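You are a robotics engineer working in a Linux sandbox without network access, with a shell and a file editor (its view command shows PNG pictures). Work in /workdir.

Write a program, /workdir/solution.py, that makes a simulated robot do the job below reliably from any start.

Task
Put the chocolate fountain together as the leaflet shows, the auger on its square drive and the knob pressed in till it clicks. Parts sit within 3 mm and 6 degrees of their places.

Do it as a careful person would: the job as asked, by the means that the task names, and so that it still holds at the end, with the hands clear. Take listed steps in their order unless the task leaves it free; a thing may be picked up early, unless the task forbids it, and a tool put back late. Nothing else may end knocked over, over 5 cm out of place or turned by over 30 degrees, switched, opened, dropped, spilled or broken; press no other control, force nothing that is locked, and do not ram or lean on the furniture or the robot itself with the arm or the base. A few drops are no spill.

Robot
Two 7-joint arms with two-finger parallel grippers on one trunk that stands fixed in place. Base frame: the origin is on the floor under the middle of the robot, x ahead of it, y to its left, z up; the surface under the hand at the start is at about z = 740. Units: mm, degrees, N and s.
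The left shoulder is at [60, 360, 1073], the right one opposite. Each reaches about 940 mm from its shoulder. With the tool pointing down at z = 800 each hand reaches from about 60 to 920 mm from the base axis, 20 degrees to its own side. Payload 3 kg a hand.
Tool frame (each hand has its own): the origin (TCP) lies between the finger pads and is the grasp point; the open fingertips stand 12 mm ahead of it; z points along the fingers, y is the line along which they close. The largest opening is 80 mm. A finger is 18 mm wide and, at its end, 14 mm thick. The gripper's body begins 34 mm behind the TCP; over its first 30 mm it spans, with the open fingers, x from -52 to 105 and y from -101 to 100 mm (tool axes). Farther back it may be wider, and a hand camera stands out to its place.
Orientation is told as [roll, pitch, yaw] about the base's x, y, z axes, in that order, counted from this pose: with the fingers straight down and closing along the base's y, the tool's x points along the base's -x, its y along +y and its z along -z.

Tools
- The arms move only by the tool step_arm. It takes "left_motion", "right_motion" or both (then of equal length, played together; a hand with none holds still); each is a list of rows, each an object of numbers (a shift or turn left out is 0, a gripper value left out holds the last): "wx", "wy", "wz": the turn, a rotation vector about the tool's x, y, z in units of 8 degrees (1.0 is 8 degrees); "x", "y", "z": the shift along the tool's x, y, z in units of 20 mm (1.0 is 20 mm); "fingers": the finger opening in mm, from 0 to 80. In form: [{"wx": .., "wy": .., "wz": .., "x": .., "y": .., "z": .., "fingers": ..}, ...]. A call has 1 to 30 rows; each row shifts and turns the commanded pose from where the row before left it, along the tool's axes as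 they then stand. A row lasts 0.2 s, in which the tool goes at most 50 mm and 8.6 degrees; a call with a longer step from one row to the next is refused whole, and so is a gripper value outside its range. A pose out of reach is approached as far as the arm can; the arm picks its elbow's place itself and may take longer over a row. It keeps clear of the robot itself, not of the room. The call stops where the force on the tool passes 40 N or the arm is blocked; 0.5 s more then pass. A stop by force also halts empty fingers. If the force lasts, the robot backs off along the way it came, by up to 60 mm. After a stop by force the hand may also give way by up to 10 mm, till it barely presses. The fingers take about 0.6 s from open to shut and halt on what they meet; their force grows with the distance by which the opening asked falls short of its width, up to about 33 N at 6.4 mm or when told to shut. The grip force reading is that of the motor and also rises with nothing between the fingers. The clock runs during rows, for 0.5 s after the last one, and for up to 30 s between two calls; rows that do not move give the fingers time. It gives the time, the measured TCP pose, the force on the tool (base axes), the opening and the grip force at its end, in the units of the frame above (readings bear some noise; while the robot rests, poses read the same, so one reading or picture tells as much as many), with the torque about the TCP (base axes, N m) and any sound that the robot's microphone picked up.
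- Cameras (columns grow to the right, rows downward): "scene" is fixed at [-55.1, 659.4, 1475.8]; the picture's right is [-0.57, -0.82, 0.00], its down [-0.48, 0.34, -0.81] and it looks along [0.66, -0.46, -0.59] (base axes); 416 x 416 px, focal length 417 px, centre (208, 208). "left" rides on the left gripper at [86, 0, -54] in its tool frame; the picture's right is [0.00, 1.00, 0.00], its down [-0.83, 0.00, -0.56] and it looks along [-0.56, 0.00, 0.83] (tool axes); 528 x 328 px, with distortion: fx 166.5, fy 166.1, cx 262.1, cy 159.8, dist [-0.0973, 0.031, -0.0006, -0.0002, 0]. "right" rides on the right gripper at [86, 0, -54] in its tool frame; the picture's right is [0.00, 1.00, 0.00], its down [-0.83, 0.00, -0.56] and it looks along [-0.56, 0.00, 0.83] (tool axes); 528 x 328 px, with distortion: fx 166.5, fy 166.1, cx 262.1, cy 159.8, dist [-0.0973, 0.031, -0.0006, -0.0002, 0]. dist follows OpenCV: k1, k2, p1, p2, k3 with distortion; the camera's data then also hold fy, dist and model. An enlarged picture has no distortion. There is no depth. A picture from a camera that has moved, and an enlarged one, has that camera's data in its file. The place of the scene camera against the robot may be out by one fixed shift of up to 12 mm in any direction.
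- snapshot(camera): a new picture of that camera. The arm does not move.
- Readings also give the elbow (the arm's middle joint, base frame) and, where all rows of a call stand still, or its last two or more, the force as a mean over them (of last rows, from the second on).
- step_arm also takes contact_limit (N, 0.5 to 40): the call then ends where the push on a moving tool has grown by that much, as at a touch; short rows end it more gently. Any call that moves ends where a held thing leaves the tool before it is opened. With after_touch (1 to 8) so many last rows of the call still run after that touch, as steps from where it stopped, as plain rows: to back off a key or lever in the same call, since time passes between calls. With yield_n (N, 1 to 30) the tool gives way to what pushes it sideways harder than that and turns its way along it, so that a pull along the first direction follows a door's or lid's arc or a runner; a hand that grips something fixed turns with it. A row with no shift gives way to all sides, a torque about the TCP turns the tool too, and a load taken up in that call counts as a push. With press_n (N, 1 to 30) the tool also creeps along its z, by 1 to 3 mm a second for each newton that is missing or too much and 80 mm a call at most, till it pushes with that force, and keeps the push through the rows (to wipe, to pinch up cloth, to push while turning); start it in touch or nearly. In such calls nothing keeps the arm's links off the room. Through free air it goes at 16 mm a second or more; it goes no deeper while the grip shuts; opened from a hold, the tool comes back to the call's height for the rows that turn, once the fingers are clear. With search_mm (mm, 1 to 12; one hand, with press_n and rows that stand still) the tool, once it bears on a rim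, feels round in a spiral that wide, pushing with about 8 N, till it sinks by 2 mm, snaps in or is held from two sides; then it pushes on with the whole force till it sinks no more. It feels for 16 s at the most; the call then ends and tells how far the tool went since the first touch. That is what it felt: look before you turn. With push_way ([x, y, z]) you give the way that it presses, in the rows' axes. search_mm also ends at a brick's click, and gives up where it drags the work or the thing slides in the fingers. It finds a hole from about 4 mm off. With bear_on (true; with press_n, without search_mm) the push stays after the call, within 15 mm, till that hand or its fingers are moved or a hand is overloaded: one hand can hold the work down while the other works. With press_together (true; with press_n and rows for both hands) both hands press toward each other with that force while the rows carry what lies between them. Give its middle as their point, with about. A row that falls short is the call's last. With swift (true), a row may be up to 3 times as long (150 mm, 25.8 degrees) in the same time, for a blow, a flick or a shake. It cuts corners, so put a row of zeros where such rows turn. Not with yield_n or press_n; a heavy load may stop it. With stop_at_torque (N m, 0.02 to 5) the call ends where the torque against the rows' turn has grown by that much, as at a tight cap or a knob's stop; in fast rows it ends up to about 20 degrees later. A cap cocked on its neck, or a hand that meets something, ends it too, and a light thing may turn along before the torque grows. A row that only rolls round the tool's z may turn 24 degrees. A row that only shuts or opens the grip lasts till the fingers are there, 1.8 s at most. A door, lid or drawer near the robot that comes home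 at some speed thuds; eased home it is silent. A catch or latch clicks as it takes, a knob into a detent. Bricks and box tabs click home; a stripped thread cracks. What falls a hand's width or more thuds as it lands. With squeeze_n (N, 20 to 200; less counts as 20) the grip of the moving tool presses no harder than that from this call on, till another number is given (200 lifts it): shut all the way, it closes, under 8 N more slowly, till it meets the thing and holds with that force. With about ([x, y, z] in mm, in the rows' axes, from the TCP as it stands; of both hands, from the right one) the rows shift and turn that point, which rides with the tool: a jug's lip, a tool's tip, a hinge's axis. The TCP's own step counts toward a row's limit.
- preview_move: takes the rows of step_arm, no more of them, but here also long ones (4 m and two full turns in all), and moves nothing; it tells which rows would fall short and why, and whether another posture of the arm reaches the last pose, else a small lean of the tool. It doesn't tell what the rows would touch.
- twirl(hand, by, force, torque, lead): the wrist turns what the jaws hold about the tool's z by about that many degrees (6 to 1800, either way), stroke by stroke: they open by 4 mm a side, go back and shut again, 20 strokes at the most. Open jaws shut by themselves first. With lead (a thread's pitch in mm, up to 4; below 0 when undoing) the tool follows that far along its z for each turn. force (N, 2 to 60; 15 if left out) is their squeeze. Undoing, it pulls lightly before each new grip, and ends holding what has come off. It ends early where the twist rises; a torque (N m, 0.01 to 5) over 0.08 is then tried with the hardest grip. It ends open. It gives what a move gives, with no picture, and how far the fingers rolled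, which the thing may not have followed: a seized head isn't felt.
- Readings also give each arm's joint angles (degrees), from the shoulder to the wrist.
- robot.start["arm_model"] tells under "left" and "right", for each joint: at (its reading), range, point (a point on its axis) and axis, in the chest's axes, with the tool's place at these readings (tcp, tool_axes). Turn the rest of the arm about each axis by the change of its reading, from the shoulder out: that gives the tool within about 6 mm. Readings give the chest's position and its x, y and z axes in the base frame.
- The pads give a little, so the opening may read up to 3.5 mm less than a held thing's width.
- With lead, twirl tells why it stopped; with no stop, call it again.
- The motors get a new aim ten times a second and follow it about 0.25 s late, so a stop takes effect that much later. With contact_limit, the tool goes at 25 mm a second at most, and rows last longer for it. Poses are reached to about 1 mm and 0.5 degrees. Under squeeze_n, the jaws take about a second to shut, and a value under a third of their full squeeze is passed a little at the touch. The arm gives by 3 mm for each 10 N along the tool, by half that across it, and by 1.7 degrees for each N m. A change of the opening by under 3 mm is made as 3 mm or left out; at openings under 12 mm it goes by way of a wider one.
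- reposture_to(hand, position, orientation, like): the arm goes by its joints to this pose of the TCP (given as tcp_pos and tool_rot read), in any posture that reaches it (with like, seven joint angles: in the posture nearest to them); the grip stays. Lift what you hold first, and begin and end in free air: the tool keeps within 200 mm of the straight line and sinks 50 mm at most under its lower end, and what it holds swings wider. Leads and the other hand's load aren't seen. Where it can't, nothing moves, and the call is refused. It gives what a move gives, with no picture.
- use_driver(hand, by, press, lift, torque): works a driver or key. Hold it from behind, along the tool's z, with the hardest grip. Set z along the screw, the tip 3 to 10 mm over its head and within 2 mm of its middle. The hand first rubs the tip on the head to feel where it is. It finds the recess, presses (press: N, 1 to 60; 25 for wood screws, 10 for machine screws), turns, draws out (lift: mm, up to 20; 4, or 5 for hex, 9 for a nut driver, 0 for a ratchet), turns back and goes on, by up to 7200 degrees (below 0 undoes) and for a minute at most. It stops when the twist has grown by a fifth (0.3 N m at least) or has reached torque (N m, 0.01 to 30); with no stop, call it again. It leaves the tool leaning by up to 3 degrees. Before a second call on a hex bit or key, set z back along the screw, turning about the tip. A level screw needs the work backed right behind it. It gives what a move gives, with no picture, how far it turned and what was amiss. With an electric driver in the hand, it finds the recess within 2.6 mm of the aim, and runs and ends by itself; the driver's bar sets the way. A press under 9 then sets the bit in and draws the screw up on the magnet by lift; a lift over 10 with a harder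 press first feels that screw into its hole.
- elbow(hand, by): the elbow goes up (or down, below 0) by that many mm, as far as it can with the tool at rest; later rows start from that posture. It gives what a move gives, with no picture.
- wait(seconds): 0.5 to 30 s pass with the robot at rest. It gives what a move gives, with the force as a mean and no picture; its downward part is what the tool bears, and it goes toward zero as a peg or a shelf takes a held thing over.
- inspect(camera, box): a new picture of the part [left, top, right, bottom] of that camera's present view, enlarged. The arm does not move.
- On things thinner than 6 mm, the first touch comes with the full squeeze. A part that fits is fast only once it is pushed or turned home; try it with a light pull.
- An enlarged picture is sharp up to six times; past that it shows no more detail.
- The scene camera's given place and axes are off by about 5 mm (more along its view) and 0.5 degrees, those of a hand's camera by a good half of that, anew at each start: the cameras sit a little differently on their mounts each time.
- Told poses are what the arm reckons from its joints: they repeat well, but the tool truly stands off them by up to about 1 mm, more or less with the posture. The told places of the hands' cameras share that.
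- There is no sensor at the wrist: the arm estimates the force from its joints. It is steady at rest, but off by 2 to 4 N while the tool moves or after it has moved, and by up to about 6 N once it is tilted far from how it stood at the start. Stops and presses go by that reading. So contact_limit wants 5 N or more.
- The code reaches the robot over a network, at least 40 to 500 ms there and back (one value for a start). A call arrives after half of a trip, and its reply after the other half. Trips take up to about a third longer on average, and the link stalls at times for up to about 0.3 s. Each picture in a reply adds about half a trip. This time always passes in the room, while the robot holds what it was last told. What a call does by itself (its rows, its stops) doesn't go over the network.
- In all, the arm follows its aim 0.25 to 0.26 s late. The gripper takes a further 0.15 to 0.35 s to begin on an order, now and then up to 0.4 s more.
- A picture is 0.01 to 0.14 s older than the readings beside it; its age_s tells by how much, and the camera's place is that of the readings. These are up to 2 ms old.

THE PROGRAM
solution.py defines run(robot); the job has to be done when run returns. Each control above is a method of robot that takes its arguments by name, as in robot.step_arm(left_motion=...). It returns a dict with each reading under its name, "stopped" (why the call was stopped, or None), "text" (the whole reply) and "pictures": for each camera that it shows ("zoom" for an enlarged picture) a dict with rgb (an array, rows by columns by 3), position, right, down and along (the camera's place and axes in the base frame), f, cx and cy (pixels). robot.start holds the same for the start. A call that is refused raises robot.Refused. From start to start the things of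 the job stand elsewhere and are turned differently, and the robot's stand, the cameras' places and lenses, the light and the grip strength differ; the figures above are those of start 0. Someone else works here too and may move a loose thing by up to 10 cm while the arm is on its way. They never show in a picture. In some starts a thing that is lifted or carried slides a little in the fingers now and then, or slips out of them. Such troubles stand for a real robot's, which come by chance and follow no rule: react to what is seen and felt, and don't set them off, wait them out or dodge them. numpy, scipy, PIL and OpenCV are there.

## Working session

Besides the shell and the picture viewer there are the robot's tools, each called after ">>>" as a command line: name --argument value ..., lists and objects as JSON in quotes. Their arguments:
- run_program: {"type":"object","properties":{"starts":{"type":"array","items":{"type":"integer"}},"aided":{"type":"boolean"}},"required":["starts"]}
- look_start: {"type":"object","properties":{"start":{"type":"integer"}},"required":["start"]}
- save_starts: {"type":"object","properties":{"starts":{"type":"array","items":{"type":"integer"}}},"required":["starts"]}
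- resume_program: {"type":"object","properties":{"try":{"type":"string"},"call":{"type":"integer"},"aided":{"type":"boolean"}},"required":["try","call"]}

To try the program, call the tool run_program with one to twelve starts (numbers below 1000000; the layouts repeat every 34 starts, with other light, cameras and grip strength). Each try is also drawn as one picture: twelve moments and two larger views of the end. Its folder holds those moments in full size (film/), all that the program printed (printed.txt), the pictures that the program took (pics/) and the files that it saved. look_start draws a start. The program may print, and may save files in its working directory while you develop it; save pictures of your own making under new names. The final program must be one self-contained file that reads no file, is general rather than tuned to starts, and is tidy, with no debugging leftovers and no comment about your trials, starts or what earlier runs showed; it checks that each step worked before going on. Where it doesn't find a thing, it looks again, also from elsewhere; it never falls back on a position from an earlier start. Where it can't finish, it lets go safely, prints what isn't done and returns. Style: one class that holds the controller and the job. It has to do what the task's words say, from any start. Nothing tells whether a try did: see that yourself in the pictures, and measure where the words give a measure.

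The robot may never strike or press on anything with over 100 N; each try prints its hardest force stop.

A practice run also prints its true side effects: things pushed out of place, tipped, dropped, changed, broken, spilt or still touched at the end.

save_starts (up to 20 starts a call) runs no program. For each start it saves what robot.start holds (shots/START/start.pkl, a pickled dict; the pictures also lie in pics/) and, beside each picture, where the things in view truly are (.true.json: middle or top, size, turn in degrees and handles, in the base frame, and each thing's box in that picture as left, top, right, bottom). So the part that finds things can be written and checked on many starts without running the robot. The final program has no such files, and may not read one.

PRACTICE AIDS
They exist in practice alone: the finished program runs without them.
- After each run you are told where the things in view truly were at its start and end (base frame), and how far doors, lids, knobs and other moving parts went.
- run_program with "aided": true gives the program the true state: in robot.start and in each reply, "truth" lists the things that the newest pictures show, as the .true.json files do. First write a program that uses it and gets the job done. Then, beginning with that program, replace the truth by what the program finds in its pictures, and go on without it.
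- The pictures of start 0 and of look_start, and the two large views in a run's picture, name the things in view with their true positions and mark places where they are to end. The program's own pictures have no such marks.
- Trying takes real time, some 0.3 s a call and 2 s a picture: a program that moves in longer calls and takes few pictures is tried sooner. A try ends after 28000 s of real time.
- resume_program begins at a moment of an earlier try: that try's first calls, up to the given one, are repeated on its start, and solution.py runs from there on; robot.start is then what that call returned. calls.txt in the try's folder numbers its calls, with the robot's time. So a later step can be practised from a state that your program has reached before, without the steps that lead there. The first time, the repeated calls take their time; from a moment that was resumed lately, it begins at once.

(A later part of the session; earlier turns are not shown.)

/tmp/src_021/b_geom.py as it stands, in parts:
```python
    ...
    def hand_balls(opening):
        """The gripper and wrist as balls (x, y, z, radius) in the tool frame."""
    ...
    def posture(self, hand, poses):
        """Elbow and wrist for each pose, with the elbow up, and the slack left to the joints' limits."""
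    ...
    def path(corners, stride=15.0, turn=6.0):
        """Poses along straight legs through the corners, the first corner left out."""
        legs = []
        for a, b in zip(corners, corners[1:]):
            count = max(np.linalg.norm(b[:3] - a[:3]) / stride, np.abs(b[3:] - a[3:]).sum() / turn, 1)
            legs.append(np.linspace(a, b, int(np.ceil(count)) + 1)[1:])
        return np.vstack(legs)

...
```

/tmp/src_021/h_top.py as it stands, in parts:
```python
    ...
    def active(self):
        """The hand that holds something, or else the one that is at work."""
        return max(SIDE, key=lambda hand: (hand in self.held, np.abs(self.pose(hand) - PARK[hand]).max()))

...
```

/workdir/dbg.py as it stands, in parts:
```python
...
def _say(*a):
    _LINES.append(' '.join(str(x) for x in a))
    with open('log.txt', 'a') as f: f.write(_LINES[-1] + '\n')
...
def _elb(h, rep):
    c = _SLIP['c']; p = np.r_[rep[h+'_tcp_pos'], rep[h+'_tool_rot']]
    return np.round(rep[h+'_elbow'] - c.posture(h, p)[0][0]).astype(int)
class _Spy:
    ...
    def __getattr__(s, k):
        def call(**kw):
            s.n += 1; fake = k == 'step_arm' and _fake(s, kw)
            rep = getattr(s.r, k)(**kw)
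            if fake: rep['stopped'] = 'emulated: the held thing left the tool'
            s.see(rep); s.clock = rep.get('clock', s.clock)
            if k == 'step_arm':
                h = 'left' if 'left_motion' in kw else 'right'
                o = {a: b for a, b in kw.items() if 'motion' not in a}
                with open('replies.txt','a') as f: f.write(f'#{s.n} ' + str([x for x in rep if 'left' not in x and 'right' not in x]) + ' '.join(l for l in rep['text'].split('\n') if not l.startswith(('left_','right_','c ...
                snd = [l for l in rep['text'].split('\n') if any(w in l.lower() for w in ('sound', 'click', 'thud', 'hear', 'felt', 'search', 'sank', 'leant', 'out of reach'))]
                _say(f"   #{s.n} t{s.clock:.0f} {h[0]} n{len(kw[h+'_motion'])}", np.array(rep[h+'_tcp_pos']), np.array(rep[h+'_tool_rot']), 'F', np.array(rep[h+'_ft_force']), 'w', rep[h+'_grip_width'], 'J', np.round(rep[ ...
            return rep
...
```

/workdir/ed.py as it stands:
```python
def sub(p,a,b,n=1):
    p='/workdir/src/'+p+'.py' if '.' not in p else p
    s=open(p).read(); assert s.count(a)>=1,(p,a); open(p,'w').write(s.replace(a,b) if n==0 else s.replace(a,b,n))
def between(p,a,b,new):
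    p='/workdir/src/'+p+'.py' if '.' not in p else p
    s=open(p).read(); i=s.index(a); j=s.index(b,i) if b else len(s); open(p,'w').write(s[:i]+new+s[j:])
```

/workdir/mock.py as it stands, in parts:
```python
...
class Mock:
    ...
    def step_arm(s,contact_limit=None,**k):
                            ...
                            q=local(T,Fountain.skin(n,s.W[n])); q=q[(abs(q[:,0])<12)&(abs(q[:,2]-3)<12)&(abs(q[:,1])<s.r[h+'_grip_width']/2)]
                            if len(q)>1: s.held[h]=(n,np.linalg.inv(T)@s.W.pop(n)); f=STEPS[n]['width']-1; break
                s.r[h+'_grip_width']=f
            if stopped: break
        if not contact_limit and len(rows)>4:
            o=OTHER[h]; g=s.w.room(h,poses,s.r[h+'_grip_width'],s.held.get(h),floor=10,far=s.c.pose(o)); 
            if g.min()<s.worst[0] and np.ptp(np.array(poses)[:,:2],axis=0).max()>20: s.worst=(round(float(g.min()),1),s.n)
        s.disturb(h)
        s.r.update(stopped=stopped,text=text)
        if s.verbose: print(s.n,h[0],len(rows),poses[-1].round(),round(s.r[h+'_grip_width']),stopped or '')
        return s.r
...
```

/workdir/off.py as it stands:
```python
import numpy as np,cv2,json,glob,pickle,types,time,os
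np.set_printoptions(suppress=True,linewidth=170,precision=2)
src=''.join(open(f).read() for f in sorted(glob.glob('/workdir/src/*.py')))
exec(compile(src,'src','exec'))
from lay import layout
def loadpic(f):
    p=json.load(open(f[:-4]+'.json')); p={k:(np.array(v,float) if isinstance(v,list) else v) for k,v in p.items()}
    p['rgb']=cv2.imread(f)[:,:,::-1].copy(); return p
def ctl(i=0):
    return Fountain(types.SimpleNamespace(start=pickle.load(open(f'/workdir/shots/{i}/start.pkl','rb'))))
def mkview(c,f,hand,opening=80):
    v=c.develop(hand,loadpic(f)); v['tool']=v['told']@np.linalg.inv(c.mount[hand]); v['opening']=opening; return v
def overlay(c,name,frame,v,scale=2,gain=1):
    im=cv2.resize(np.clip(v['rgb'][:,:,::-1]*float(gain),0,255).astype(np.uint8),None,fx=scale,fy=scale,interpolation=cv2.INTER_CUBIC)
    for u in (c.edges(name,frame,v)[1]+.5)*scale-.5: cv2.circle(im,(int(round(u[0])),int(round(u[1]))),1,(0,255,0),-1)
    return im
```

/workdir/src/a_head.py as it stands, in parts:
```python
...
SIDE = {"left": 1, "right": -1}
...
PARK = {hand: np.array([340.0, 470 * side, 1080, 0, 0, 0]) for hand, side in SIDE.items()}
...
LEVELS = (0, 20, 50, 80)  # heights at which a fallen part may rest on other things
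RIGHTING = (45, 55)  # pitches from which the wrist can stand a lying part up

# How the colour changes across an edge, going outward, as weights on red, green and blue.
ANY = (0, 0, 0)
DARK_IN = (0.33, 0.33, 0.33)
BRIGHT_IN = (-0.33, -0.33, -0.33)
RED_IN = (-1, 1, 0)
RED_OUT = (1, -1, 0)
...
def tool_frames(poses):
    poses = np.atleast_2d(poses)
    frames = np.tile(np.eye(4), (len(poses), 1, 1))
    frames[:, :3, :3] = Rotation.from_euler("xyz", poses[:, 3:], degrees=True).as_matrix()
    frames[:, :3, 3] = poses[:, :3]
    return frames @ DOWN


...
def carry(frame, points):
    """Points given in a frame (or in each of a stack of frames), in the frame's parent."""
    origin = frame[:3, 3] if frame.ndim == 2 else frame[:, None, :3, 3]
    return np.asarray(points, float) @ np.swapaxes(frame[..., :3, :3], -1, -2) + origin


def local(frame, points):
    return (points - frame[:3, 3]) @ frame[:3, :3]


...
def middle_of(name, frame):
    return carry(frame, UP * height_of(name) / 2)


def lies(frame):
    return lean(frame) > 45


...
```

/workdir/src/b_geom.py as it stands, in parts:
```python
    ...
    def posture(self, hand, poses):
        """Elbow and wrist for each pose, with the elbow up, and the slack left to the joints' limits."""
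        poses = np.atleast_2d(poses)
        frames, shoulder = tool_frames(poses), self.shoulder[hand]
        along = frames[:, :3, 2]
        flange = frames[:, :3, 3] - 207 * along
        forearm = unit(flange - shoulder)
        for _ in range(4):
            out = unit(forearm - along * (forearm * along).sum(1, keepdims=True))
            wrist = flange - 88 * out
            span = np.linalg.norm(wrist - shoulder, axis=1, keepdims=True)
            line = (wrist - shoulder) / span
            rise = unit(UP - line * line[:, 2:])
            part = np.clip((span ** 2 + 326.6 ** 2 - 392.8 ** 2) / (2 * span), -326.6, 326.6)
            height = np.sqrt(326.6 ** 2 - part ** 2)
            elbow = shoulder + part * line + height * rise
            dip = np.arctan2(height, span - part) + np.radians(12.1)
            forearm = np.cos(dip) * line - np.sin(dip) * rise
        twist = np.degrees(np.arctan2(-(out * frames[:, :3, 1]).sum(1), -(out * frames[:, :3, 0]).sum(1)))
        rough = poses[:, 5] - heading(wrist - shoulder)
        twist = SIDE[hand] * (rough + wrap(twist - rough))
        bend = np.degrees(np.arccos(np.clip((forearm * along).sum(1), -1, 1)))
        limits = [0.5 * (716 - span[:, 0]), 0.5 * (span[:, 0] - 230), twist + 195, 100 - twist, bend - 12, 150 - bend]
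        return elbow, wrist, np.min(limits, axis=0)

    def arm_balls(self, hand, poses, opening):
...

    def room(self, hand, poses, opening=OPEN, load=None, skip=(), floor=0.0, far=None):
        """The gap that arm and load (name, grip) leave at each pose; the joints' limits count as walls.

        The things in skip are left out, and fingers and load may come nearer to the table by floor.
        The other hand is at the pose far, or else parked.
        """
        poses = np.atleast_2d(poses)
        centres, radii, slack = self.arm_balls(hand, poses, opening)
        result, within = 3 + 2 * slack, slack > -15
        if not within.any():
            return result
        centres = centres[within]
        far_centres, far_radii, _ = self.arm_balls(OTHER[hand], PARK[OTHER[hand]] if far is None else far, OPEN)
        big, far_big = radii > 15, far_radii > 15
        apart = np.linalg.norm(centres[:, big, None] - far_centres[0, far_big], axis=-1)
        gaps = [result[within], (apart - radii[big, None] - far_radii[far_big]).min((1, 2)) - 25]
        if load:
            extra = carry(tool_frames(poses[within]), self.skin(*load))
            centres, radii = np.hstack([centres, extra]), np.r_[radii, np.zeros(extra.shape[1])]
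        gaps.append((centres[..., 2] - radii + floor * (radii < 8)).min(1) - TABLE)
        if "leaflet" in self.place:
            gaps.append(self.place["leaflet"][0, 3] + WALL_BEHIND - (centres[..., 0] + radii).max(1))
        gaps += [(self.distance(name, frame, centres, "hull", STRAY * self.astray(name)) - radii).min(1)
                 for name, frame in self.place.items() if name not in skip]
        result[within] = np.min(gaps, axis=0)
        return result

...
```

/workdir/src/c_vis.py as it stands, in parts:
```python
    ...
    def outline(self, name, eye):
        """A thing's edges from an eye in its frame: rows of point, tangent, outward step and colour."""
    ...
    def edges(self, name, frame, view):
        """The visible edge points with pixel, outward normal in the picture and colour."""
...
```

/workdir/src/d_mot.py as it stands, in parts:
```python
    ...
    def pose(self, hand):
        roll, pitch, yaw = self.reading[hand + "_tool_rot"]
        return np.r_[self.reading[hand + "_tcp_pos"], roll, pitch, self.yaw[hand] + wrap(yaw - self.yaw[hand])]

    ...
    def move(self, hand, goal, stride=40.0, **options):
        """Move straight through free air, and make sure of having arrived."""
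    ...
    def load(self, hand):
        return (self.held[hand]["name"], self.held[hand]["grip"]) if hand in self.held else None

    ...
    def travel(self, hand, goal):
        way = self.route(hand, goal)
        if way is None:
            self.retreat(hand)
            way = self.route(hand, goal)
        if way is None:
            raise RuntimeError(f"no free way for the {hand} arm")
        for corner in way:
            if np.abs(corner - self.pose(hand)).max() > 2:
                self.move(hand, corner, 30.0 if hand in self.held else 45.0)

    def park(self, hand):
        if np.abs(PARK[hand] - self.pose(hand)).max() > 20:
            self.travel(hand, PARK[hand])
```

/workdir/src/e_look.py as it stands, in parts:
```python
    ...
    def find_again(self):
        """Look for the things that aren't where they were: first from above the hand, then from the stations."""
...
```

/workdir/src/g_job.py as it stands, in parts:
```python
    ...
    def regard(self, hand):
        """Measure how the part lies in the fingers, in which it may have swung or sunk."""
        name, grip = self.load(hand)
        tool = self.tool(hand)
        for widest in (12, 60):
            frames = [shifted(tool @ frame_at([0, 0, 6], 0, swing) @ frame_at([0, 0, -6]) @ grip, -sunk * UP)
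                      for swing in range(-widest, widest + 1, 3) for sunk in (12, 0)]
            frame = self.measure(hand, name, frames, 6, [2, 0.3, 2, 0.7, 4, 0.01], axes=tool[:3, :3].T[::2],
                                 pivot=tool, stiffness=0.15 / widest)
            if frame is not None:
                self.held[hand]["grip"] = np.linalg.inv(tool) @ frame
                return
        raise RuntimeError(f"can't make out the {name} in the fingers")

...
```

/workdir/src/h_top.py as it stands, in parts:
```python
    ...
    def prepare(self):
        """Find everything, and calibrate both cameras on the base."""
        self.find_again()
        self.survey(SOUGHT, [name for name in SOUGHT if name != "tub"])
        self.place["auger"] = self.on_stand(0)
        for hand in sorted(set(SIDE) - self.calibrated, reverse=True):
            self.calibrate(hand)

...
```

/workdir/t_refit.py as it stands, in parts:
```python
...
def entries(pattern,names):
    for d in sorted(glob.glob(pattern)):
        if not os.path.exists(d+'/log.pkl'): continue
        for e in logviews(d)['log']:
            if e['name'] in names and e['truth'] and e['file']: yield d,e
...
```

```bash
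cd /workdir && cp -r src /tmp/src_025 && python3 - <<'E'
from ed import *
sub('a_head','''RIGHTING = (45, 55)  # pitches from which the wrist can stand a lying part up
''','''RIGHTING = (45, 55)  # pitches from which the wrist can stand a lying part up
PARK_JOINTS = [0, -47, 0, 158, 0, 70, 0]

# The forearm as balls: share of the way from wrist to elbow, offset along the wrist's hinge, radius.
FOREARM = np.array([(share, 0, 68) for share in np.linspace(0, 1, 9)]
                   + [(0, 45, 60), (0, 85, 58), (0.2, 75, 52), (0.35, 60, 52), (0.5, 30, 65)])
''')
E
grep -n "def posture" -A42 src/a_head.py | head -5; grep -n "posture(" src/*.py dbg.py t_plan.py; cat t_plan.py | head -50
```

```text
src/b_geom.py:48:    def posture(self, hand, poses):
src/b_geom.py:74:        elbow, wrist, slack = self.posture(hand, poses)
src/d_mot.py:91:            if self.posture(hand, goal)[2][0] > 0:
src/f_plan.py:47:        cramp, twist = max(30 - self.posture(hand, pose)[2][0], 0), abs(pose[5] - self.azimuth(hand, pose))
dbg.py:26:    return np.round(rep[h+'_elbow'] - c.posture(h, p)[0][0]).astype(int)
from off import *
import sys
def setup(i):
    c=ctl(i); T=layout(i); c.turned['base']=T['base']['yaw']
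    if 'auger stand' not in T: T['auger stand']=T['auger']
    for n,t in T.items():
        if n=='auger': continue
        ce=np.array(t['centre'],float)
        if n=='leaflet': c.place[n]=resting(n,ce-[96,0,0],0)
        else: c.keep(n,resting(n,ce,t['yaw'],n=='knob'))
    c.place['auger']=c.on_stand(0)
    if 'leaflet' not in c.place: c.place['leaflet']=resting('leaflet',[855,T.get('knob stand',{'centre':[0,360]})['centre'][1]-60],0)
    c.lost=set()
    return c
if __name__=='__main__':
  for i in range(25):
    c=setup(i); out=[]; t=time.time()
    for n in STEPS:
        if n not in c.place: out.append(n+' ?'); c.stack.append(n); c.restack(c.place['base'][:3,3]); continue
        p=c.plan(n)
        out.append(f"{n[:3]} {p['hand'][0]}{p['pose'][4]:.0f}/{p['pose'][5]:.0f} m{p['merit']:.0f}" if p else n[:3]+' NONE')
        c.stack.append(n); c.restack(c.place['base'][:3,3])
    print(i,' | '.join(out),'%.0fs'%(time.time()-t))
```

```bash
cd /workdir && grep -n "FOREARM\|PARK_JOINTS" src/*.py; (OMP_NUM_THREADS=1 python3 t_plan.py > /tmp/plan_before.txt; cut -c1-210 /tmp/plan_before.txt)
```

```text
src/a_head.py:32:PARK_JOINTS = [0, -47, 0, 158, 0, 70, 0]
src/a_head.py:35:FOREARM = np.array([(share, 0, 68) for share in np.linspace(0, 1, 9)]
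0 bas l10/-0 m45 | aug l0/-15 m52 | col r-12/15 m49 | lar l0/-45 m49 | mid r0/0 m52 | sma r15/0 m46 | cro r-12/15 m42 | kno NONE 12s
1 bas r10/45 m47 | aug l-12/0 m48 | col r-12/15 m49 | lar l-12/-135 m47 | mid r-33/15 m30 | sma r0/-15 m48 | cro r-12/45 m46 | kno NONE 12s
2 bas l10/-15 m46 | aug l0/-15 m52 | col r-24/15 m38 | lar r15/0 m48 | mid r-12/15 m45 | sma r0/0 m49 | cro l15/0 m48 | kno NONE 10s
3 bas r0/45 m49 | aug l-12/-15 m49 | col r-12/15 m47 | lar l-12/-75 m47 | mid r0/0 m49 | sma r15/0 m47 | cro l0/-45 m48 | kno NONE 11s
4 bas l10/-15 m44 | aug l0/-15 m52 | col r-12/0 m49 | lar r0/15 m49 | mid r-24/15 m38 | sma r0/-15 m50 | cro r-12/30 m46 | kno NONE 11s
5 bas r0/60 m47 | aug l0/-15 m52 | col l0/-30 m52 | lar r15/15 m49 | mid r0/15 m50 | sma r0/0 m49 | cro r-24/45 m39 | kno NONE 12s
6 bas r0/45 m47 | aug l-33/0 m37 | col r0/15 m51 | lar r15/30 m46 | mid r-12/0 m43 | sma r15/0 m46 | cro l-12/-60 m44 | kno NONE 9s
7 bas l10/-15 m43 | aug l0/-15 m49 | col r0/15 m49 | lar l0/-45 m52 | mid r0/15 m49 | sma r-33/15 m21 | cro l0/-30 m49 | kno NONE 10s
8 bas l10/-15 m45 | aug l0/15 m47 | col r-12/30 m49 | lar r15/45 m48 | mid r0/-0 m50 | sma r15/-0 m47 | cro l0/-15 m50 | kno l45/84 m31 13s
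9 bas l10/0 m45 | aug l0/-15 m52 | col r0/15 m51 | lar l15/-45 m49 | mid r-12/30 m47 | sma r15/0 m48 | cro l-12/-30 m45 | kno NONE 15s
10 bas r0/45 m49 | aug l0/-15 m49 | col r0/15 m49 | lar r15/0 m48 | mid r-12/0 m40 | sma r0/-15 m50 | cro l-12/-45 m45 | kno NONE 11s
11 bas l10/0 m41 | aug l0/-15 m52 | col l0/-15 m52 | lar r-12/60 m47 | mid r-24/15 m37 | sma l0/-45 m52 | cro l0/-15 m50 | kno NONE 12s
12 bas l10/15 m41 | aug l0/-15 m52 | col l-39/-15 m25 | lar l0/-30 m50 | mid l-12/0 m42 | sma l0/-45 m46 | cro l15/60 m41 | kno NONE 11s
13 bas l10/-15 m47 | aug l-12/-30 m48 | col r-24/15 m41 | lar r0/15 m49 | mid r-24/0 m39 | sma r15/-15 m48 | cro l0/0 m52 | kno r45/127 m16 10s
14 bas l10/-15 m47 | aug l0/-15 m49 | col r0/15 m52 | lar l0/-60 m52 | mid r-24/15 m39 | sma r15/-0 m48 | cro r0/135 m34 | kno NONE 12s
15 bas r0/45 m48 | aug l0/-15 m51 | col r-24/15 m39 | lar r15/-30 m47 | mid r0/0 m52 | sma r15/-15 m48 | cro r0/30 m35 | kno l45/-116 m26 11s
16 bas l10/-0 m43 | aug l0/0 m51 | col l0/-15 m52 | lar l0/-45 m49 | mid r-33/0 m32 | sma l0/-60 m52 | cro r42/195 m8 | kno NONE 13s
17 bas l10/0 m44 | aug l0/-15 m50 | col l-33/0 m37 | lar l0/-45 m52 | mid r-24/0 m39 | sma r0/15 m50 | cro r-12/15 m41 | kno NONE 9s
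18 bas l10/-15 m44 | aug l0/-15 m48 | col r0/15 m52 | lar l0/-45 m52 | mid r0/-0 m50 | sma r15/0 m48 | cro l-12/-45 m42 | kno NONE 11s
19 bas r0/60 m48 | aug l0/-15 m49 | col r0/15 m51 | lar l0/-60 m51 | mid r-33/15 m31 | sma r15/0 m49 | cro l15/-15 m48 | kno l45/69 m28 11s
20 bas r0/45 m49 | aug l-12/-15 m48 | col r-12/0 m47 | lar r15/15 m48 | mid r-24/0 m39 | sma r15/-15 m48 | cro r0/30 m46 | kno NONE 9s
21 bas l10/0 m45 | aug l0/-15 m52 | col r-24/15 m39 | lar l0/-45 m50 | mid r0/15 m52 | sma r15/0 m46 | cro r-24/30 m22 | kno NONE 9s
22 bas l10/-0 m44 | aug l-12/-15 m48 | col r0/15 m52 | lar l0/-60 m52 | mid r-33/15 m31 | sma r15/-15 m49 | cro l0/-75 m48 | kno NONE 10s
23 bas r0/45 m48 | aug l0/-15 m52 | col r0/0 m52 | lar r15/30 m47 | mid r-24/0 m39 | sma r15/-15 m46 | cro l-12/15 m43 | kno NONE 11s
24 bas l10/-0 m46 | aug l0/-15 m52 | col r-12/30 m46 | lar r15/15 m48 | mid r-39/0 m17 | sma r0/15 m52 | cro l0/-60 m51 | kno NONE 11s
```

```bash
cd /workdir && python3 - <<'E'
from ed import *
sub('a_head','''# The forearm as balls: share of the way from wrist to elbow, offset along the wrist's hinge, radius.
FOREARM = np.array([(share, 0, 68) for share in np.linspace(0, 1, 9)]
''','''# The forearm as balls, the elbow first: share of the way from the wrist, offset along its hinge, radius.
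FOREARM = np.array([(share, 0, 68) for share in np.linspace(1, 0, 9)]
''')
sub('b_geom','"""Elbow and wrist for each pose, with the elbow up, and the slack left to the joints\' limits."""','"""The forearm\'s balls at each pose, with the elbow up, and the slack left to the joints\' limits."""')
sub('b_geom','''        return elbow, wrist, np.min(limits, axis=0)
''','''        arms = np.stack([elbow - wrist, SIDE[hand] * np.cross(along, out)], 1)
        return wrist[:, None] + FOREARM[:, :2] @ arms, np.min(limits, axis=0)
''')
between('b_geom','        elbow, wrist, slack = self.posture(hand, poses)','    def room','''        forearm, slack = self.posture(hand, poses)
        tool = self.hand_balls(opening)
        return np.hstack([carry(tool_frames(poses), tool[:, :3]), forearm]), np.r_[tool[:, 3], FOREARM[:, 2]], slack

''')
sub('d_mot','self.posture(hand, goal)[2][0]','self.posture(hand, goal)[1][0]')
sub('f_plan','self.posture(hand, pose)[2][0]','self.posture(hand, pose)[1][0]')
sub('dbg.py','c.posture(h, p)[0][0]','c.posture(h, p)[0][0, 0]')
between('d_mot','        for corner in way:\n',None,'''        for corner in way:
            if np.abs(corner - self.pose(hand)).max() > 2:
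                self.move(hand, corner, 30.0 if hand in self.held else 45.0)
                self.raise_elbow(hand)

    def raise_elbow(self, hand):
        """Bring the elbow back up to where the plans take it to be."""
        for _ in range(4):
            height = self.reading[hand + "_elbow"][2]
            if height > self.posture(hand, self.pose(hand))[0][0, 0, 2] - 8:
                return
            self.reading = self.robot.elbow(hand=hand, by=300)
            if self.reading["stopped"] or self.reading[hand + "_elbow"][2] < height + 2:
                return

    def contorted(self, hand):
        """Whether the upper arm has rolled over, so that it reaches less than the plans reckon."""
        return abs(self.reading[hand + "_joint angles"][2]) > 90

    def park(self, hand):
        if np.abs(PARK[hand] - self.pose(hand)).max() > 20:
            self.travel(hand, PARK[hand])
        if self.contorted(hand):
            position, orientation = PARK[hand].reshape(2, 3).tolist()
            self.reading = self.robot.reposture_to(hand=hand, position=position, orientation=orientation, like=PARK_JOINTS)
''')
sub('h_top','''        self.find_again()
        for hand, held in list(self.held.items()):''','''        if self.contorted(self.active()):
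            self.park(self.active())
        self.find_again()
        for hand, held in list(self.held.items()):''')
sub('g_job','for sunk in (12, 0)]','for sunk in (12, 0, 24)]')
# mock: elbow readings
sub('mock.py',"        s.r.update(stopped=stopped,text=text)","        s.r.update(stopped=stopped,text=text); s.r[h+'_elbow']=[0,0,2000]")
sub('dbg.py',"            if k == 'step_arm':\n","""            if k in ('elbow', 'reposture_to'):
                h = kw['hand']; _say(f"   #{s.n} t{s.clock:.0f} {h[0]} n0", np.array(rep[h+'_tcp_pos']), np.array(rep[h+'_tool_rot']), k.upper(), 'J', np.round(rep[h+'_joint angles']).astype(int), 'dE', _elb(h, rep), rep['stopped'] or '', *[l for l in rep['text'].split('\\n') if 'leant' in l])
            if k == 'step_arm':
""")
E
OMP_NUM_THREADS=1 python3 t_plan.py > /tmp/plan_after.txt; python3 - <<'E'
for a,b in zip(open('/tmp/plan_before.txt'),open('/tmp/plan_after.txt')):
    A=a.rsplit(' ',1)[0].split(' | ');B=b.rsplit(' ',1)[0].split(' | ')
    d=[f'{x} -> {y}' for x,y in zip(A,B) if x!=y]
    if d: print(a.split()[0],d)
E
```

```text
0 ['cro r-12/15 m42 -> cro r-24/75 m27']
4 ['cro r-12/30 m46 -> cro r-12/60 m43']
7 ['sma r-33/15 m21 -> sma r-39/45 m16']
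9 ['cro l-12/-30 m45 -> cro l-12/-30 m41']
14 ['cro r0/135 m34 -> cro r15/-60 m26']
15 ['cro r0/30 m35 -> cro r30/-75 m29']
17 ['cro r-12/15 m41 -> cro r-24/90 m35']
20 ['cro r0/30 m46 -> cro r-12/105 m41']
21 ['cro r-24/30 m22 -> cro r42/-90 m7']
```

```bash
cd /workdir && for d in runs/02[0-5]*; do awk '/^>> press_knob/{f=1} f&&/seek knob/{print}' $d/log.txt 2>/dev/null| head -3 | sed -E 's/.*seek knob . (q[0-9.]+).*lean ([0-9.]+).* d (\[[^]]*\]) truth.*/\1 l\2 \3/' | tr '\n' '|'; echo; done | grep -v '^$' | head -40
```

```text
q0.97 l1.3 [ 0.3 -1.4 -0.3]|q0.88 l1.3 [ 0.6 -1.1 -1.2]|
q0.95 l1.6 [-0.5 -1.7 -0.6]|q0.94 l1.5 [-0.2 -1.1 -1.6]|
q0.94 l1.0 [-0.3 -0.4  0.4]|q0.92 l1.1 [-0.2 -0.3 -0.8]|
q0.89 l0.6 [0.5 0.1 0.4]|q0.89 l0.1 [ 0.5  0.8 -1.5]|
q0.89 l1.7 [-0.7  0.5  0.1]|q0.84 l1.4 [-0.3  0.6 -1.1]|
q0.95 l1.6 [-0.2 -1.3  0.2]|q0.91 l1.6 [-0.6 -1.  -1.4]|
q0.95 l1.2 [ 0.7 -0.1 -0.4]|q0.98 l0.8 [ 0.5  0.6 -1.3]|
q0.91 l1.6 [-0.5 -0.5  0.4]|q0.95 l1.5 [-0.2 -0.4 -0.9]|
q0.95 l2.1 [-0.3 -0.2 -0.4]|q0.97 l1.5 [ 0.  -0.4 -1.5]|
q0.91 l1.5 [ 0.1  0.9 -0.8]|q0.92 l0.6 [ 0.   0.8 -2.2]|
q0.94 l1.6 [ 0.   0.7 -0.2]|q1.00 l0.2 [ 0.2  1.6 -2.2]|
q0.94 l1.5 [-0.3 -1.3  0.2]|q0.94 l1.3 [-0.1 -1.1 -0.7]|
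q0.94 l1.7 [ 0.6 -1.   0.2]|q0.89 l1.3 [ 0.2 -1.1 -1. ]|
q0.92 l1.5 [-0.1  0.2 -0.6]|q0.88 l0.5 [ 0.1  0.9 -2.4]|
q0.95 l1.4 [ 0.4 -1.4  0.8]|q0.94 l1.0 [ 0.4 -1.2 -0.8]|
q0.97 l1.6 [ 1.2 -0.4  0.6]|q0.91 l1.2 [ 0.9 -0.9 -0.8]|
q0.97 l1.7 [-0.1 -2.   0. ]|q0.94 l1.6 [-0.1 -1.8 -1.3]|
q0.91 l1.4 [ 0.6 -0.9 -0.2]|q0.86 l0.9 [ 0.7 -0.3 -1.3]|
q0.95 l2.3 [ 0.4 -0.7 -0.5]|q0.95 l0.9 [ 0.7 -0.1 -0.6]|
q0.92 l1.2 [-0.5 -0.9 -0.1]|q0.92 l1.6 [ 0.  -0.5 -1.1]|
q0.95 l1.4 [ 0.2 -1.4  0.5]|q0.95 l0.4 [ 0.3 -1.3  0.4]|
q0.92 l1.8 [0.6 0.4 0.6]|q0.88 l1.6 [ 0.5 -0.1 -0.9]|
q0.97 l0.9 [-0.6  0.  -0.1]|q0.97 l1.2 [-0.5  0.5 -1.9]|
q0.91 l0.9 [ 0.2 -1.5  0.5]|q0.91 l1.0 [-0.1 -1.2 -1. ]|
q0.49 l0.5 [ 0.7 -2.1 -3.5]|q0.48 l3.1 [ 0.4  0.  -3.1]|q0.31 l0.7 [-0.3 -3.5 -5.2]|
q0.92 l1.8 [-0.4  0.3 -0.3]|q0.88 l0.8 [-0.1  1.1 -2.3]|
q0.92 l0.9 [-0.3 -0.2  0.3]|q0.89 l0.5 [-0.5 -0.7 -1. ]|
q0.97 l1.4 [ 0.7 -0.4 -0.8]|q0.98 l0.4 [ 0.4 -0.5 -1.1]|
q0.94 l1.8 [0.3 0.1 0. ]|q0.94 l1.9 [ 0.3 -0.5 -1.2]|
q0.92 l1.9 [-0.1 -0.1  0.2]|q0.91 l1.5 [ 0.4 -0.6 -1.1]|
```

```bash
cd /workdir && cat slips.py; python3 slips.py 2>&1 | tail -40
```

```text
import glob,re,sys,numpy as np
for d in sorted(sum([glob.glob('runs/'+p+'*/log.txt') for p in sys.argv[1].split(',')],[])):
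    L=open(d).read().split('\n'); out=[]; held=None
    for l in L:
        m=re.match(r'PLAN (.*?) (left|right)',l)
        if m: name=m[1]; held=None; P=None
        m=re.match(r'   #(\d+) t(\d+) (\w) n(\d+) \[(.*?)\] \[(.*?)\] F.* w ([\d.]+)',l)
        if m:
            p=np.array(m[5].split(),float); t=int(m[2])
            if held is not None and m[3]==held['h']: held['d']+=np.linalg.norm(p-held['p']); held['p']=p; held['t1']=t
            last=(p,t,m[3],float(m[7]))
            if held is None and 'name' in dir() and P is not None and m[4]=='3' and float(m[7])<P-5: held=dict(p=p,p0=p,d=0,t0=t,t1=t,h=m[3])
            P=float(m[7])
        m=re.match(r'  #\d+ seek (.*?) [lr] q.* d \[(.*?)\] truth',l)
        if m and held and m[1]==name:
            dd=np.array(m[2].split(),float)
            if np.linalg.norm(dd)>3: out.append(f"slid {name[:3]} {dd} at {held['d']:.0f}mm")
        if l.startswith('!!') and 'slipped' in l and held: out.append(f"OUT {name[:3]} {held['d']:.0f}mm {held['t1']-held['t0']}s h{held['p'][2]-held['p0'][2]:.0f}"); held=None
        if l.startswith(('LOW','>> check')): held=None
    if out: print(d[5:-8],'; '.join(out))
Traceback (most recent call last):
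  File "/workdir/slips.py", line 2, in <module>
    for d in sorted(sum([glob.glob('runs/'+p+'*/log.txt') for p in sys.argv[1].split(',')],[])):
                                                                   ~~~~~~~~^^^
IndexError: list index out of range
```

```bash
cd /workdir && python3 slips.py 01,020,021,025 2>&1 | cut -c1-260; ls runs | grep -E "^(01[5-9]|020|021|025)" | wc -l
```

```text
011_start0 slid bas [ 0.5 -0.2 -4.5] at 662mm; slid aug [-1.6 -0.1  4.2] at 40mm
013_start0 slid aug [-3.   0.3  0. ] at 40mm; OUT mid 39mm 2s h39
013_start5 slid cro [3.2 0.9 0.1] at 40mm
016_start0 OUT bas 130mm 4s h77; slid mid [ 0. -0. -6.] at 725mm
016_start1 slid mid [3.2 0.  0.2] at 40mm; slid mid [ 5.5 -0.1  0.1] at 507mm; slid mid [2.5 2.5 0.3] at 783mm; slid mid [4.1 4.1 0.5] at 909mm; slid mid [4.4 4.3 0.8] at 918mm
016_start4 slid aug [-1.4  1.1  3.6] at 40mm; slid aug [ 0.9 -1.5 -3.7] at 315mm; slid kno [ 25.6 -18.8   0. ] at 237mm; slid kno [ 19.3 -19.5   0. ] at 243mm
016_start6 OUT bas 35mm 2s h35; slid bas [-2.4 -2.6  2.8] at 36mm; slid bas [ 0.5  0.3 -5.7] at 329mm; slid cro [-0.5  0.3 -3.3] at 485mm
019_start16 slid cro [ 3.3 -2.   0.1] at 2010mm; slid kno [ 7.6  0.4 -0. ] at 1558mm; slid kno [30.3  9.3  0. ] at 1558mm; slid kno [35.9 -8.7  0. ] at 1558mm; slid kno [46.8  0.9 -0. ] at 1558mm; slid kno [39.2 -0.1 -0. ] at 2255mm
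019_start6 slid bas [-2.  -2.5  2.2] at 39mm
020_start34 slid kno [0.  3.8 0. ] at 374mm
020_start35 slid kno [ 14.6 -22.8  -0. ] at 287mm; slid kno [ 14.7 -18.8  -0. ] at 293mm
020_start36 slid cro [ 9.6 -5.  -0.1] at 65mm; slid kno [24.  21.2 -0. ] at 379mm; slid kno [23.9 18.9 -0. ] at 383mm
020_start37 slid kno [27.2 -1.9  0. ] at 860mm; slid kno [ 35.7 -10.4   0. ] at 860mm
020_start39 OUT mid 40mm 2s h40; slid mid [-0.2  0.4 -4.6] at 625mm; slid kno [ 17.  -20.9  -0. ] at 303mm; slid kno [  9.6 -17.1  -0. ] at 312mm; OUT kno 457mm 11s h265; slid kno [ 30.7 -14.9  -0. ] at 1342mm
020_start43 OUT sma 150mm 4s h117; slid kno [ 7.8 16.9  0. ] at 1558mm
020_start44 OUT mid 134mm 5s h115; slid kno [ 0.6  6.  -0. ] at 360mm
020_start45 OUT bas 31mm 2s h31
020_start46 slid col [-28.    0.    2.6] at 39mm; slid col [-3.9  8.7  0.7] at 564mm; slid col [ 9.6  2.6 -0.1] at 706mm; slid col [-8.6 -0.2  0.3] at 1507mm; slid kno [12.8 18.5 -0. ] at 1215mm
021_start14 OUT mid 37mm 1s h37; OUT sma 140mm 4s h100; slid kno [19.2 33.2 -0. ] at 384mm; slid kno [-0.1 -4.3 -0.9] at 523mm
021_start15 OUT mid 187mm 4s h154; OUT sma 40mm 1s h40
021_start17 slid kno [-18.8  24.9   0. ] at 1699mm; slid kno [-24.9  30.    0. ] at 1699mm
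021_start41 OUT bas 40mm 2s h40; OUT sma 36mm 2s h36; OUT kno 531mm 16s h26; OUT kno 145mm 7s h47; slid kno [-12.1 -35.6  -0. ] at 948mm
021_start45 slid sma [ 0.1  0.2 -4.4] at 463mm; OUT sma 475mm 10s h233
025_start70 slid kno [-31.8 -22.    0. ] at 308mm; slid kno [-27.2 -28.1   0. ] at 316mm
025_start71 slid kno [ 37.3 -14.6  -0. ] at 744mm; slid kno [ 34.  -18.9  -0. ] at 744mm
025_start72 OUT sma 257mm 10s h256; slid kno [ 18.  -33.4  -0. ] at 229mm; slid kno [ 12.5 -36.9  -0. ] at 236mm
025_start73 slid col [  2.3  -2.5 -17.6] at 39mm; slid col [ 29.  -17.9 -14.6] at 39mm; slid col [10.  -6.8 -5.2] at 39mm; slid col [ 28.6 -17.8 -14.7] at 39mm; slid col [10.  -6.9 -5.5] at 39mm; slid col [ 98.1 -56.1  41. ] at 39mm; OUT mid 289mm 10s h289; OU
025_start74 slid kno [ -6.3 -37.7  -0. ] at 370mm; slid kno [-13.4 -36.7  -0. ] at 377mm; slid kno [ 0.8  3.9 -1.4] at 564mm; slid kno [ 0.4  0.  -3.1] at 125mm; slid kno [-0.3 -3.5 -5.2] at 265mm; slid kno [ 5.  -0.8  1.3] at 293mm; slid kno [0.3 6.5 2.8] at 
025_start75 OUT bas 74mm 7s h74; slid kno [ 21.4 -32.7  -0. ] at 1151mm
025_start77 slid aug [-1.8 -0.1  2.5] at 40mm; slid kno [-27.9  28.9   0. ] at 1458mm
025_start89 slid kno [-22.9 -34.4  -0. ] at 319mm
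025_start91 OUT bas 168mm 11s h167; slid kno [ -6.5 -38.4  -0. ] at 355mm; slid kno [  0.2 -39.3  -0. ] at 361mm
44
```

```bash
cd /workdir && grep -l "crown slipped" runs/*/log.txt; for f in $(grep -l "crown slipped" runs/*/log.txt); do echo $f; grep -E "EMU crown" $f; awk '/crown slipped/{f=1} f&&/seek crown/{print}' $f | head -2 | cut -c1-170; done; python3 ov.py runs/025_start73 1 1 none 2>/dev/null; ls runs/025_start73/pics | awk -F_ '$1>=249' | grep png | grep -v zoom | head -30
```

```text
runs/022_start19/log.txt
runs/025_start73/log.txt
runs/022_start19/log.txt
EMU crown up d207 up155
  #258 seek crown l q0.34 [706.1 160.6 735.9] lean 0.0 yaw 0.0 d [-1.9  2.7 -4.1] truth d[-5.9  3.6 -3.6] yaw 129.0 tilt 180 0.1s
  #261 seek crown r q0.38 [701.4 134.2 742.9] lean 0.0 yaw -0.0 d [ -4.6 -12.7   2.9] truth d[-10.6 -22.8   3.4] yaw 129.0 tilt 180 0.2s
runs/025_start73/log.txt
  #255 seek crown r q0.34 [881.   52.8 762.2] lean 35.1 yaw 0.4 d [11.   2.2  2.2] truth d[ 30.9 145.6   9.2] yaw -127.0 tilt 67 0.5s
  #256 seek crown r q0.22 [709.8 130.7 756. ] lean 24.0 yaw 0.0 d [-4.2 -9.9 -4. ] truth d[-129.8  217.4    4.3] yaw -127.0 tilt 67 0.7s
293_right.png
301_left.png
306_right.png
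312_right.png
321_left.png
330_right.png
336_left.png
343_right.png
350_left.png
357_right.png
360_left.png
362_right.png
373_left.png
383_right.png
391_left.png
401_right.png
409_left.png
413_right.png
418_left.png
428_right.png
```

```bash
cd /workdir && awk '/crown slipped/{f=1} f' runs/025_start73/log.txt | grep -E "seek crown|^!!|PLAN" | awk '{q=$6; if ($1=="!!"||$1=="PLAN"|| substr($5,2)+0>0.5) print}' | cut -c1-165 | head -40
```

```text
!! put the crown slipped out of the fingers
  #270 seek crown r q0.62 [516.1 -37.6 823.4] lean 46.6 yaw -137.0 d [ -5.9 -16.7   3.4] truth d[-321.7   56.1   68.7] yaw -127.0 tilt 67 0.6s
  #284 seek crown l q0.55 [857.9 107.7 760.3] lean 26.8 yaw 0.2 d [7.9 3.6 0.3] truth d[ 10.5 189.1   8.4] yaw -127.0 tilt 67 0.4s
  #305 seek crown r q0.53 [516.2 -36.5 794.9] lean 26.4 yaw 0.1 d [-7.8 -6.7  4.9] truth d[-323.5   53.3   43. ] yaw -127.0 tilt 67 0.5s
  #327 seek crown r q0.57 [ 925.3 -590.4  794.6] lean 31.9 yaw -2.0 d [-2.7 21.5  4.6] truth d[  84.2 -509.3   42. ] yaw -127.0 tilt 67 0.4s
  #342 seek crown r q0.67 [719.5  46.2 790. ] lean 5.7 yaw 0.0 d [-0.5 -0.8  0. ] truth d[-125.6  134.6   39.5] yaw -127.0 tilt 67 0.6s
  #343 seek crown r q0.91 [685.4  34.8 818.6] lean 0.8 yaw -0.0 d [-0.6  1.8 -1.4] truth d[-159.8  121.8   68.1] yaw -127.0 tilt 67 0.6s
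!! fit the crown isn't where it was
  #349 seek crown l q0.55 [ 266.6 -184.4  762.5] lean 34.9 yaw -0.6 d [-9.4 -4.6  2.5] truth d[-583.7 -103.1    9.6] yaw -127.0 tilt 67 0.6s
  #352 seek crown l q0.65 [ 366.7 -107.9  819.2] lean 6.6 yaw 2.1 d [ 6.7  8.  -0.8] truth d[-478.1  -19.4   68.6] yaw -127.0 tilt 67 0.7s
!! fit the crown isn't where it was
  #371 seek crown r q0.53 [522.9  63.6 820.1] lean 7.7 yaw -0.0 d [0.9 1.8 0.1] truth d[-322.7  149.    69.5] yaw -127.0 tilt 67 0.4s
  #387 seek crown r q0.91 [ 911.5 -637.6  769.3] lean 48.5 yaw 89.7 d [-8.5 -3.4  9.3] truth d[  66.5 -560.8   14.2] yaw -127.0 tilt 67 0.3s
```

```bash
cd /workdir && python3 ov.py runs/025_start73 3 0.7 270 342 343 352 387 327
```

```text
(no output)
```

View /tmp/m.png

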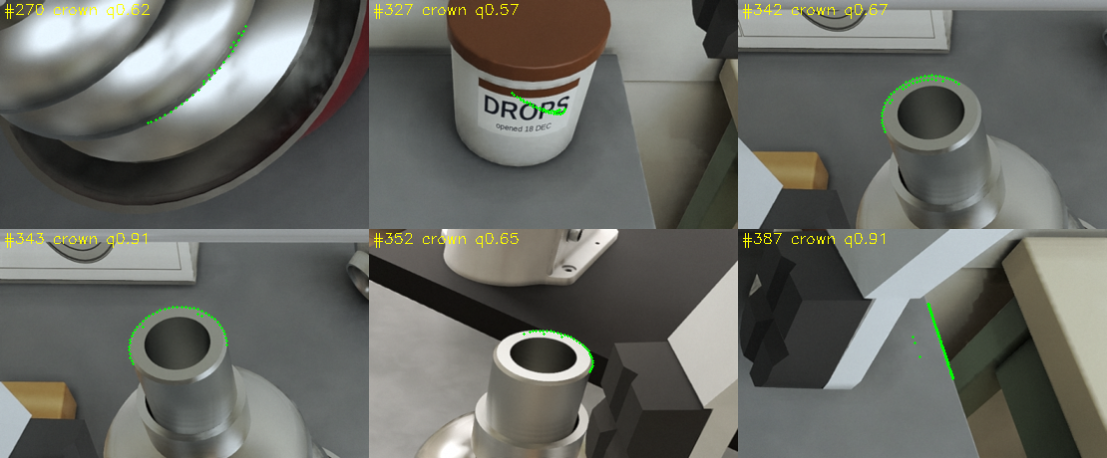

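```bash
cd /workdir && cat > t_exp.py <<'E'
from t_refit import *
c=ctl(0); R={}
for pat in ('runs/02[0-5]*',):
  for d in sorted(glob.glob(pat)):
    if not os.path.exists(d+'/log.pkl'): continue
    for e in pickle.load(open(d+'/log.pkl','rb'))['log']:
        n=e['name']
        if e['reach']<16 or n=='leaflet' or e['q']<0.58 or not e['truth']: continue
        v=dict(e['view'],rgb=np.zeros((328,528,3),np.uint8)); c.place={k:x for k,x in e['place'].items()}; c.held=e['held']; c.lost=set(); c.stack=[]
        F=e['F']; share=len(c.edges(n,F,v)[0])/len(c.outline(n,local(F,v['frame'][:3,3])))
        ok=np.linalg.norm((middle_of(n,F)-e['truth']['centre'])[:2])<14
        R.setdefault((n,'lying' if lies(F) else '',bool(ok)),[]).append(round(share,2))
for k in sorted(R): x=np.sort(R[k]); print(k,len(x),x[:7],np.median(x).round(2),x[-3:])
E
OMP_NUM_THREADS=1 python3 t_exp.py
```

```text
('auger', 'lying', False) 1 [0.37] 0.37 [0.37]
('auger', 'lying', True) 5 [0.42 0.43 0.64 0.88 0.89] 0.64 [0.64 0.88 0.89]
('auger stand', '', True) 46 [0.77 0.77 0.93 0.93 0.93 0.96 0.98] 1.0 [1. 1. 1.]
('base', '', True) 49 [0.61 1.   1.   1.   1.   1.   1.  ] 1.0 [1. 1. 1.]
('basin', '', True) 64 [0.85 0.87 0.87 0.87 0.88 0.88 0.88] 1.0 [1. 1. 1.]
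('column', '', True) 47 [0.55 0.65 0.68 0.7  0.75 0.77 0.77] 0.79 [0.8 0.8 0.8]
('column', 'lying', True) 1 [0.67] 0.67 [0.67]
('crown', '', False) 3 [0.16 0.21 0.22] 0.21 [0.16 0.21 0.22]
('crown', '', True) 48 [0.4  0.88 0.88 0.89 0.91 0.91 0.91] 0.96 [1. 1. 1.]
('crown', 'lying', False) 2 [0.14 0.61] 0.38 [0.14 0.61]
('knob', 'lying', False) 36 [0.25 0.27 0.28 0.3  0.32 0.32 0.32] 0.46 [0.76 1.   1.  ]
('knob', 'lying', True) 51 [0.78 0.9  0.9  0.91 0.94 0.94 0.96] 1.0 [1. 1. 1.]
('knob stand', '', True) 45 [0.91 0.95 0.98 1.   1.   1.   1.  ] 1.0 [1. 1. 1.]
('large tier', '', True) 51 [0.72 0.72 0.73 0.75 0.78 0.78 0.78] 0.87 [0.88 0.88 0.89]
('middle tier', '', False) 21 [0.31 0.31 0.31 0.33 0.35 0.35 0.35] 0.37 [0.39 0.42 0.46]
('middle tier', '', True) 52 [0.36 0.38 0.38 0.41 0.41 0.63 0.64] 0.81 [0.87 0.88 0.89]
('small tier', '', False) 1 [0.36] 0.36 [0.36]
('small tier', '', True) 54 [0.47 0.48 0.63 0.81 0.82 0.82 0.82] 0.89 [0.9 0.9 0.9]
('tub', '', True) 2 [0.88 1.  ] 0.94 [0.88 1.  ]
```

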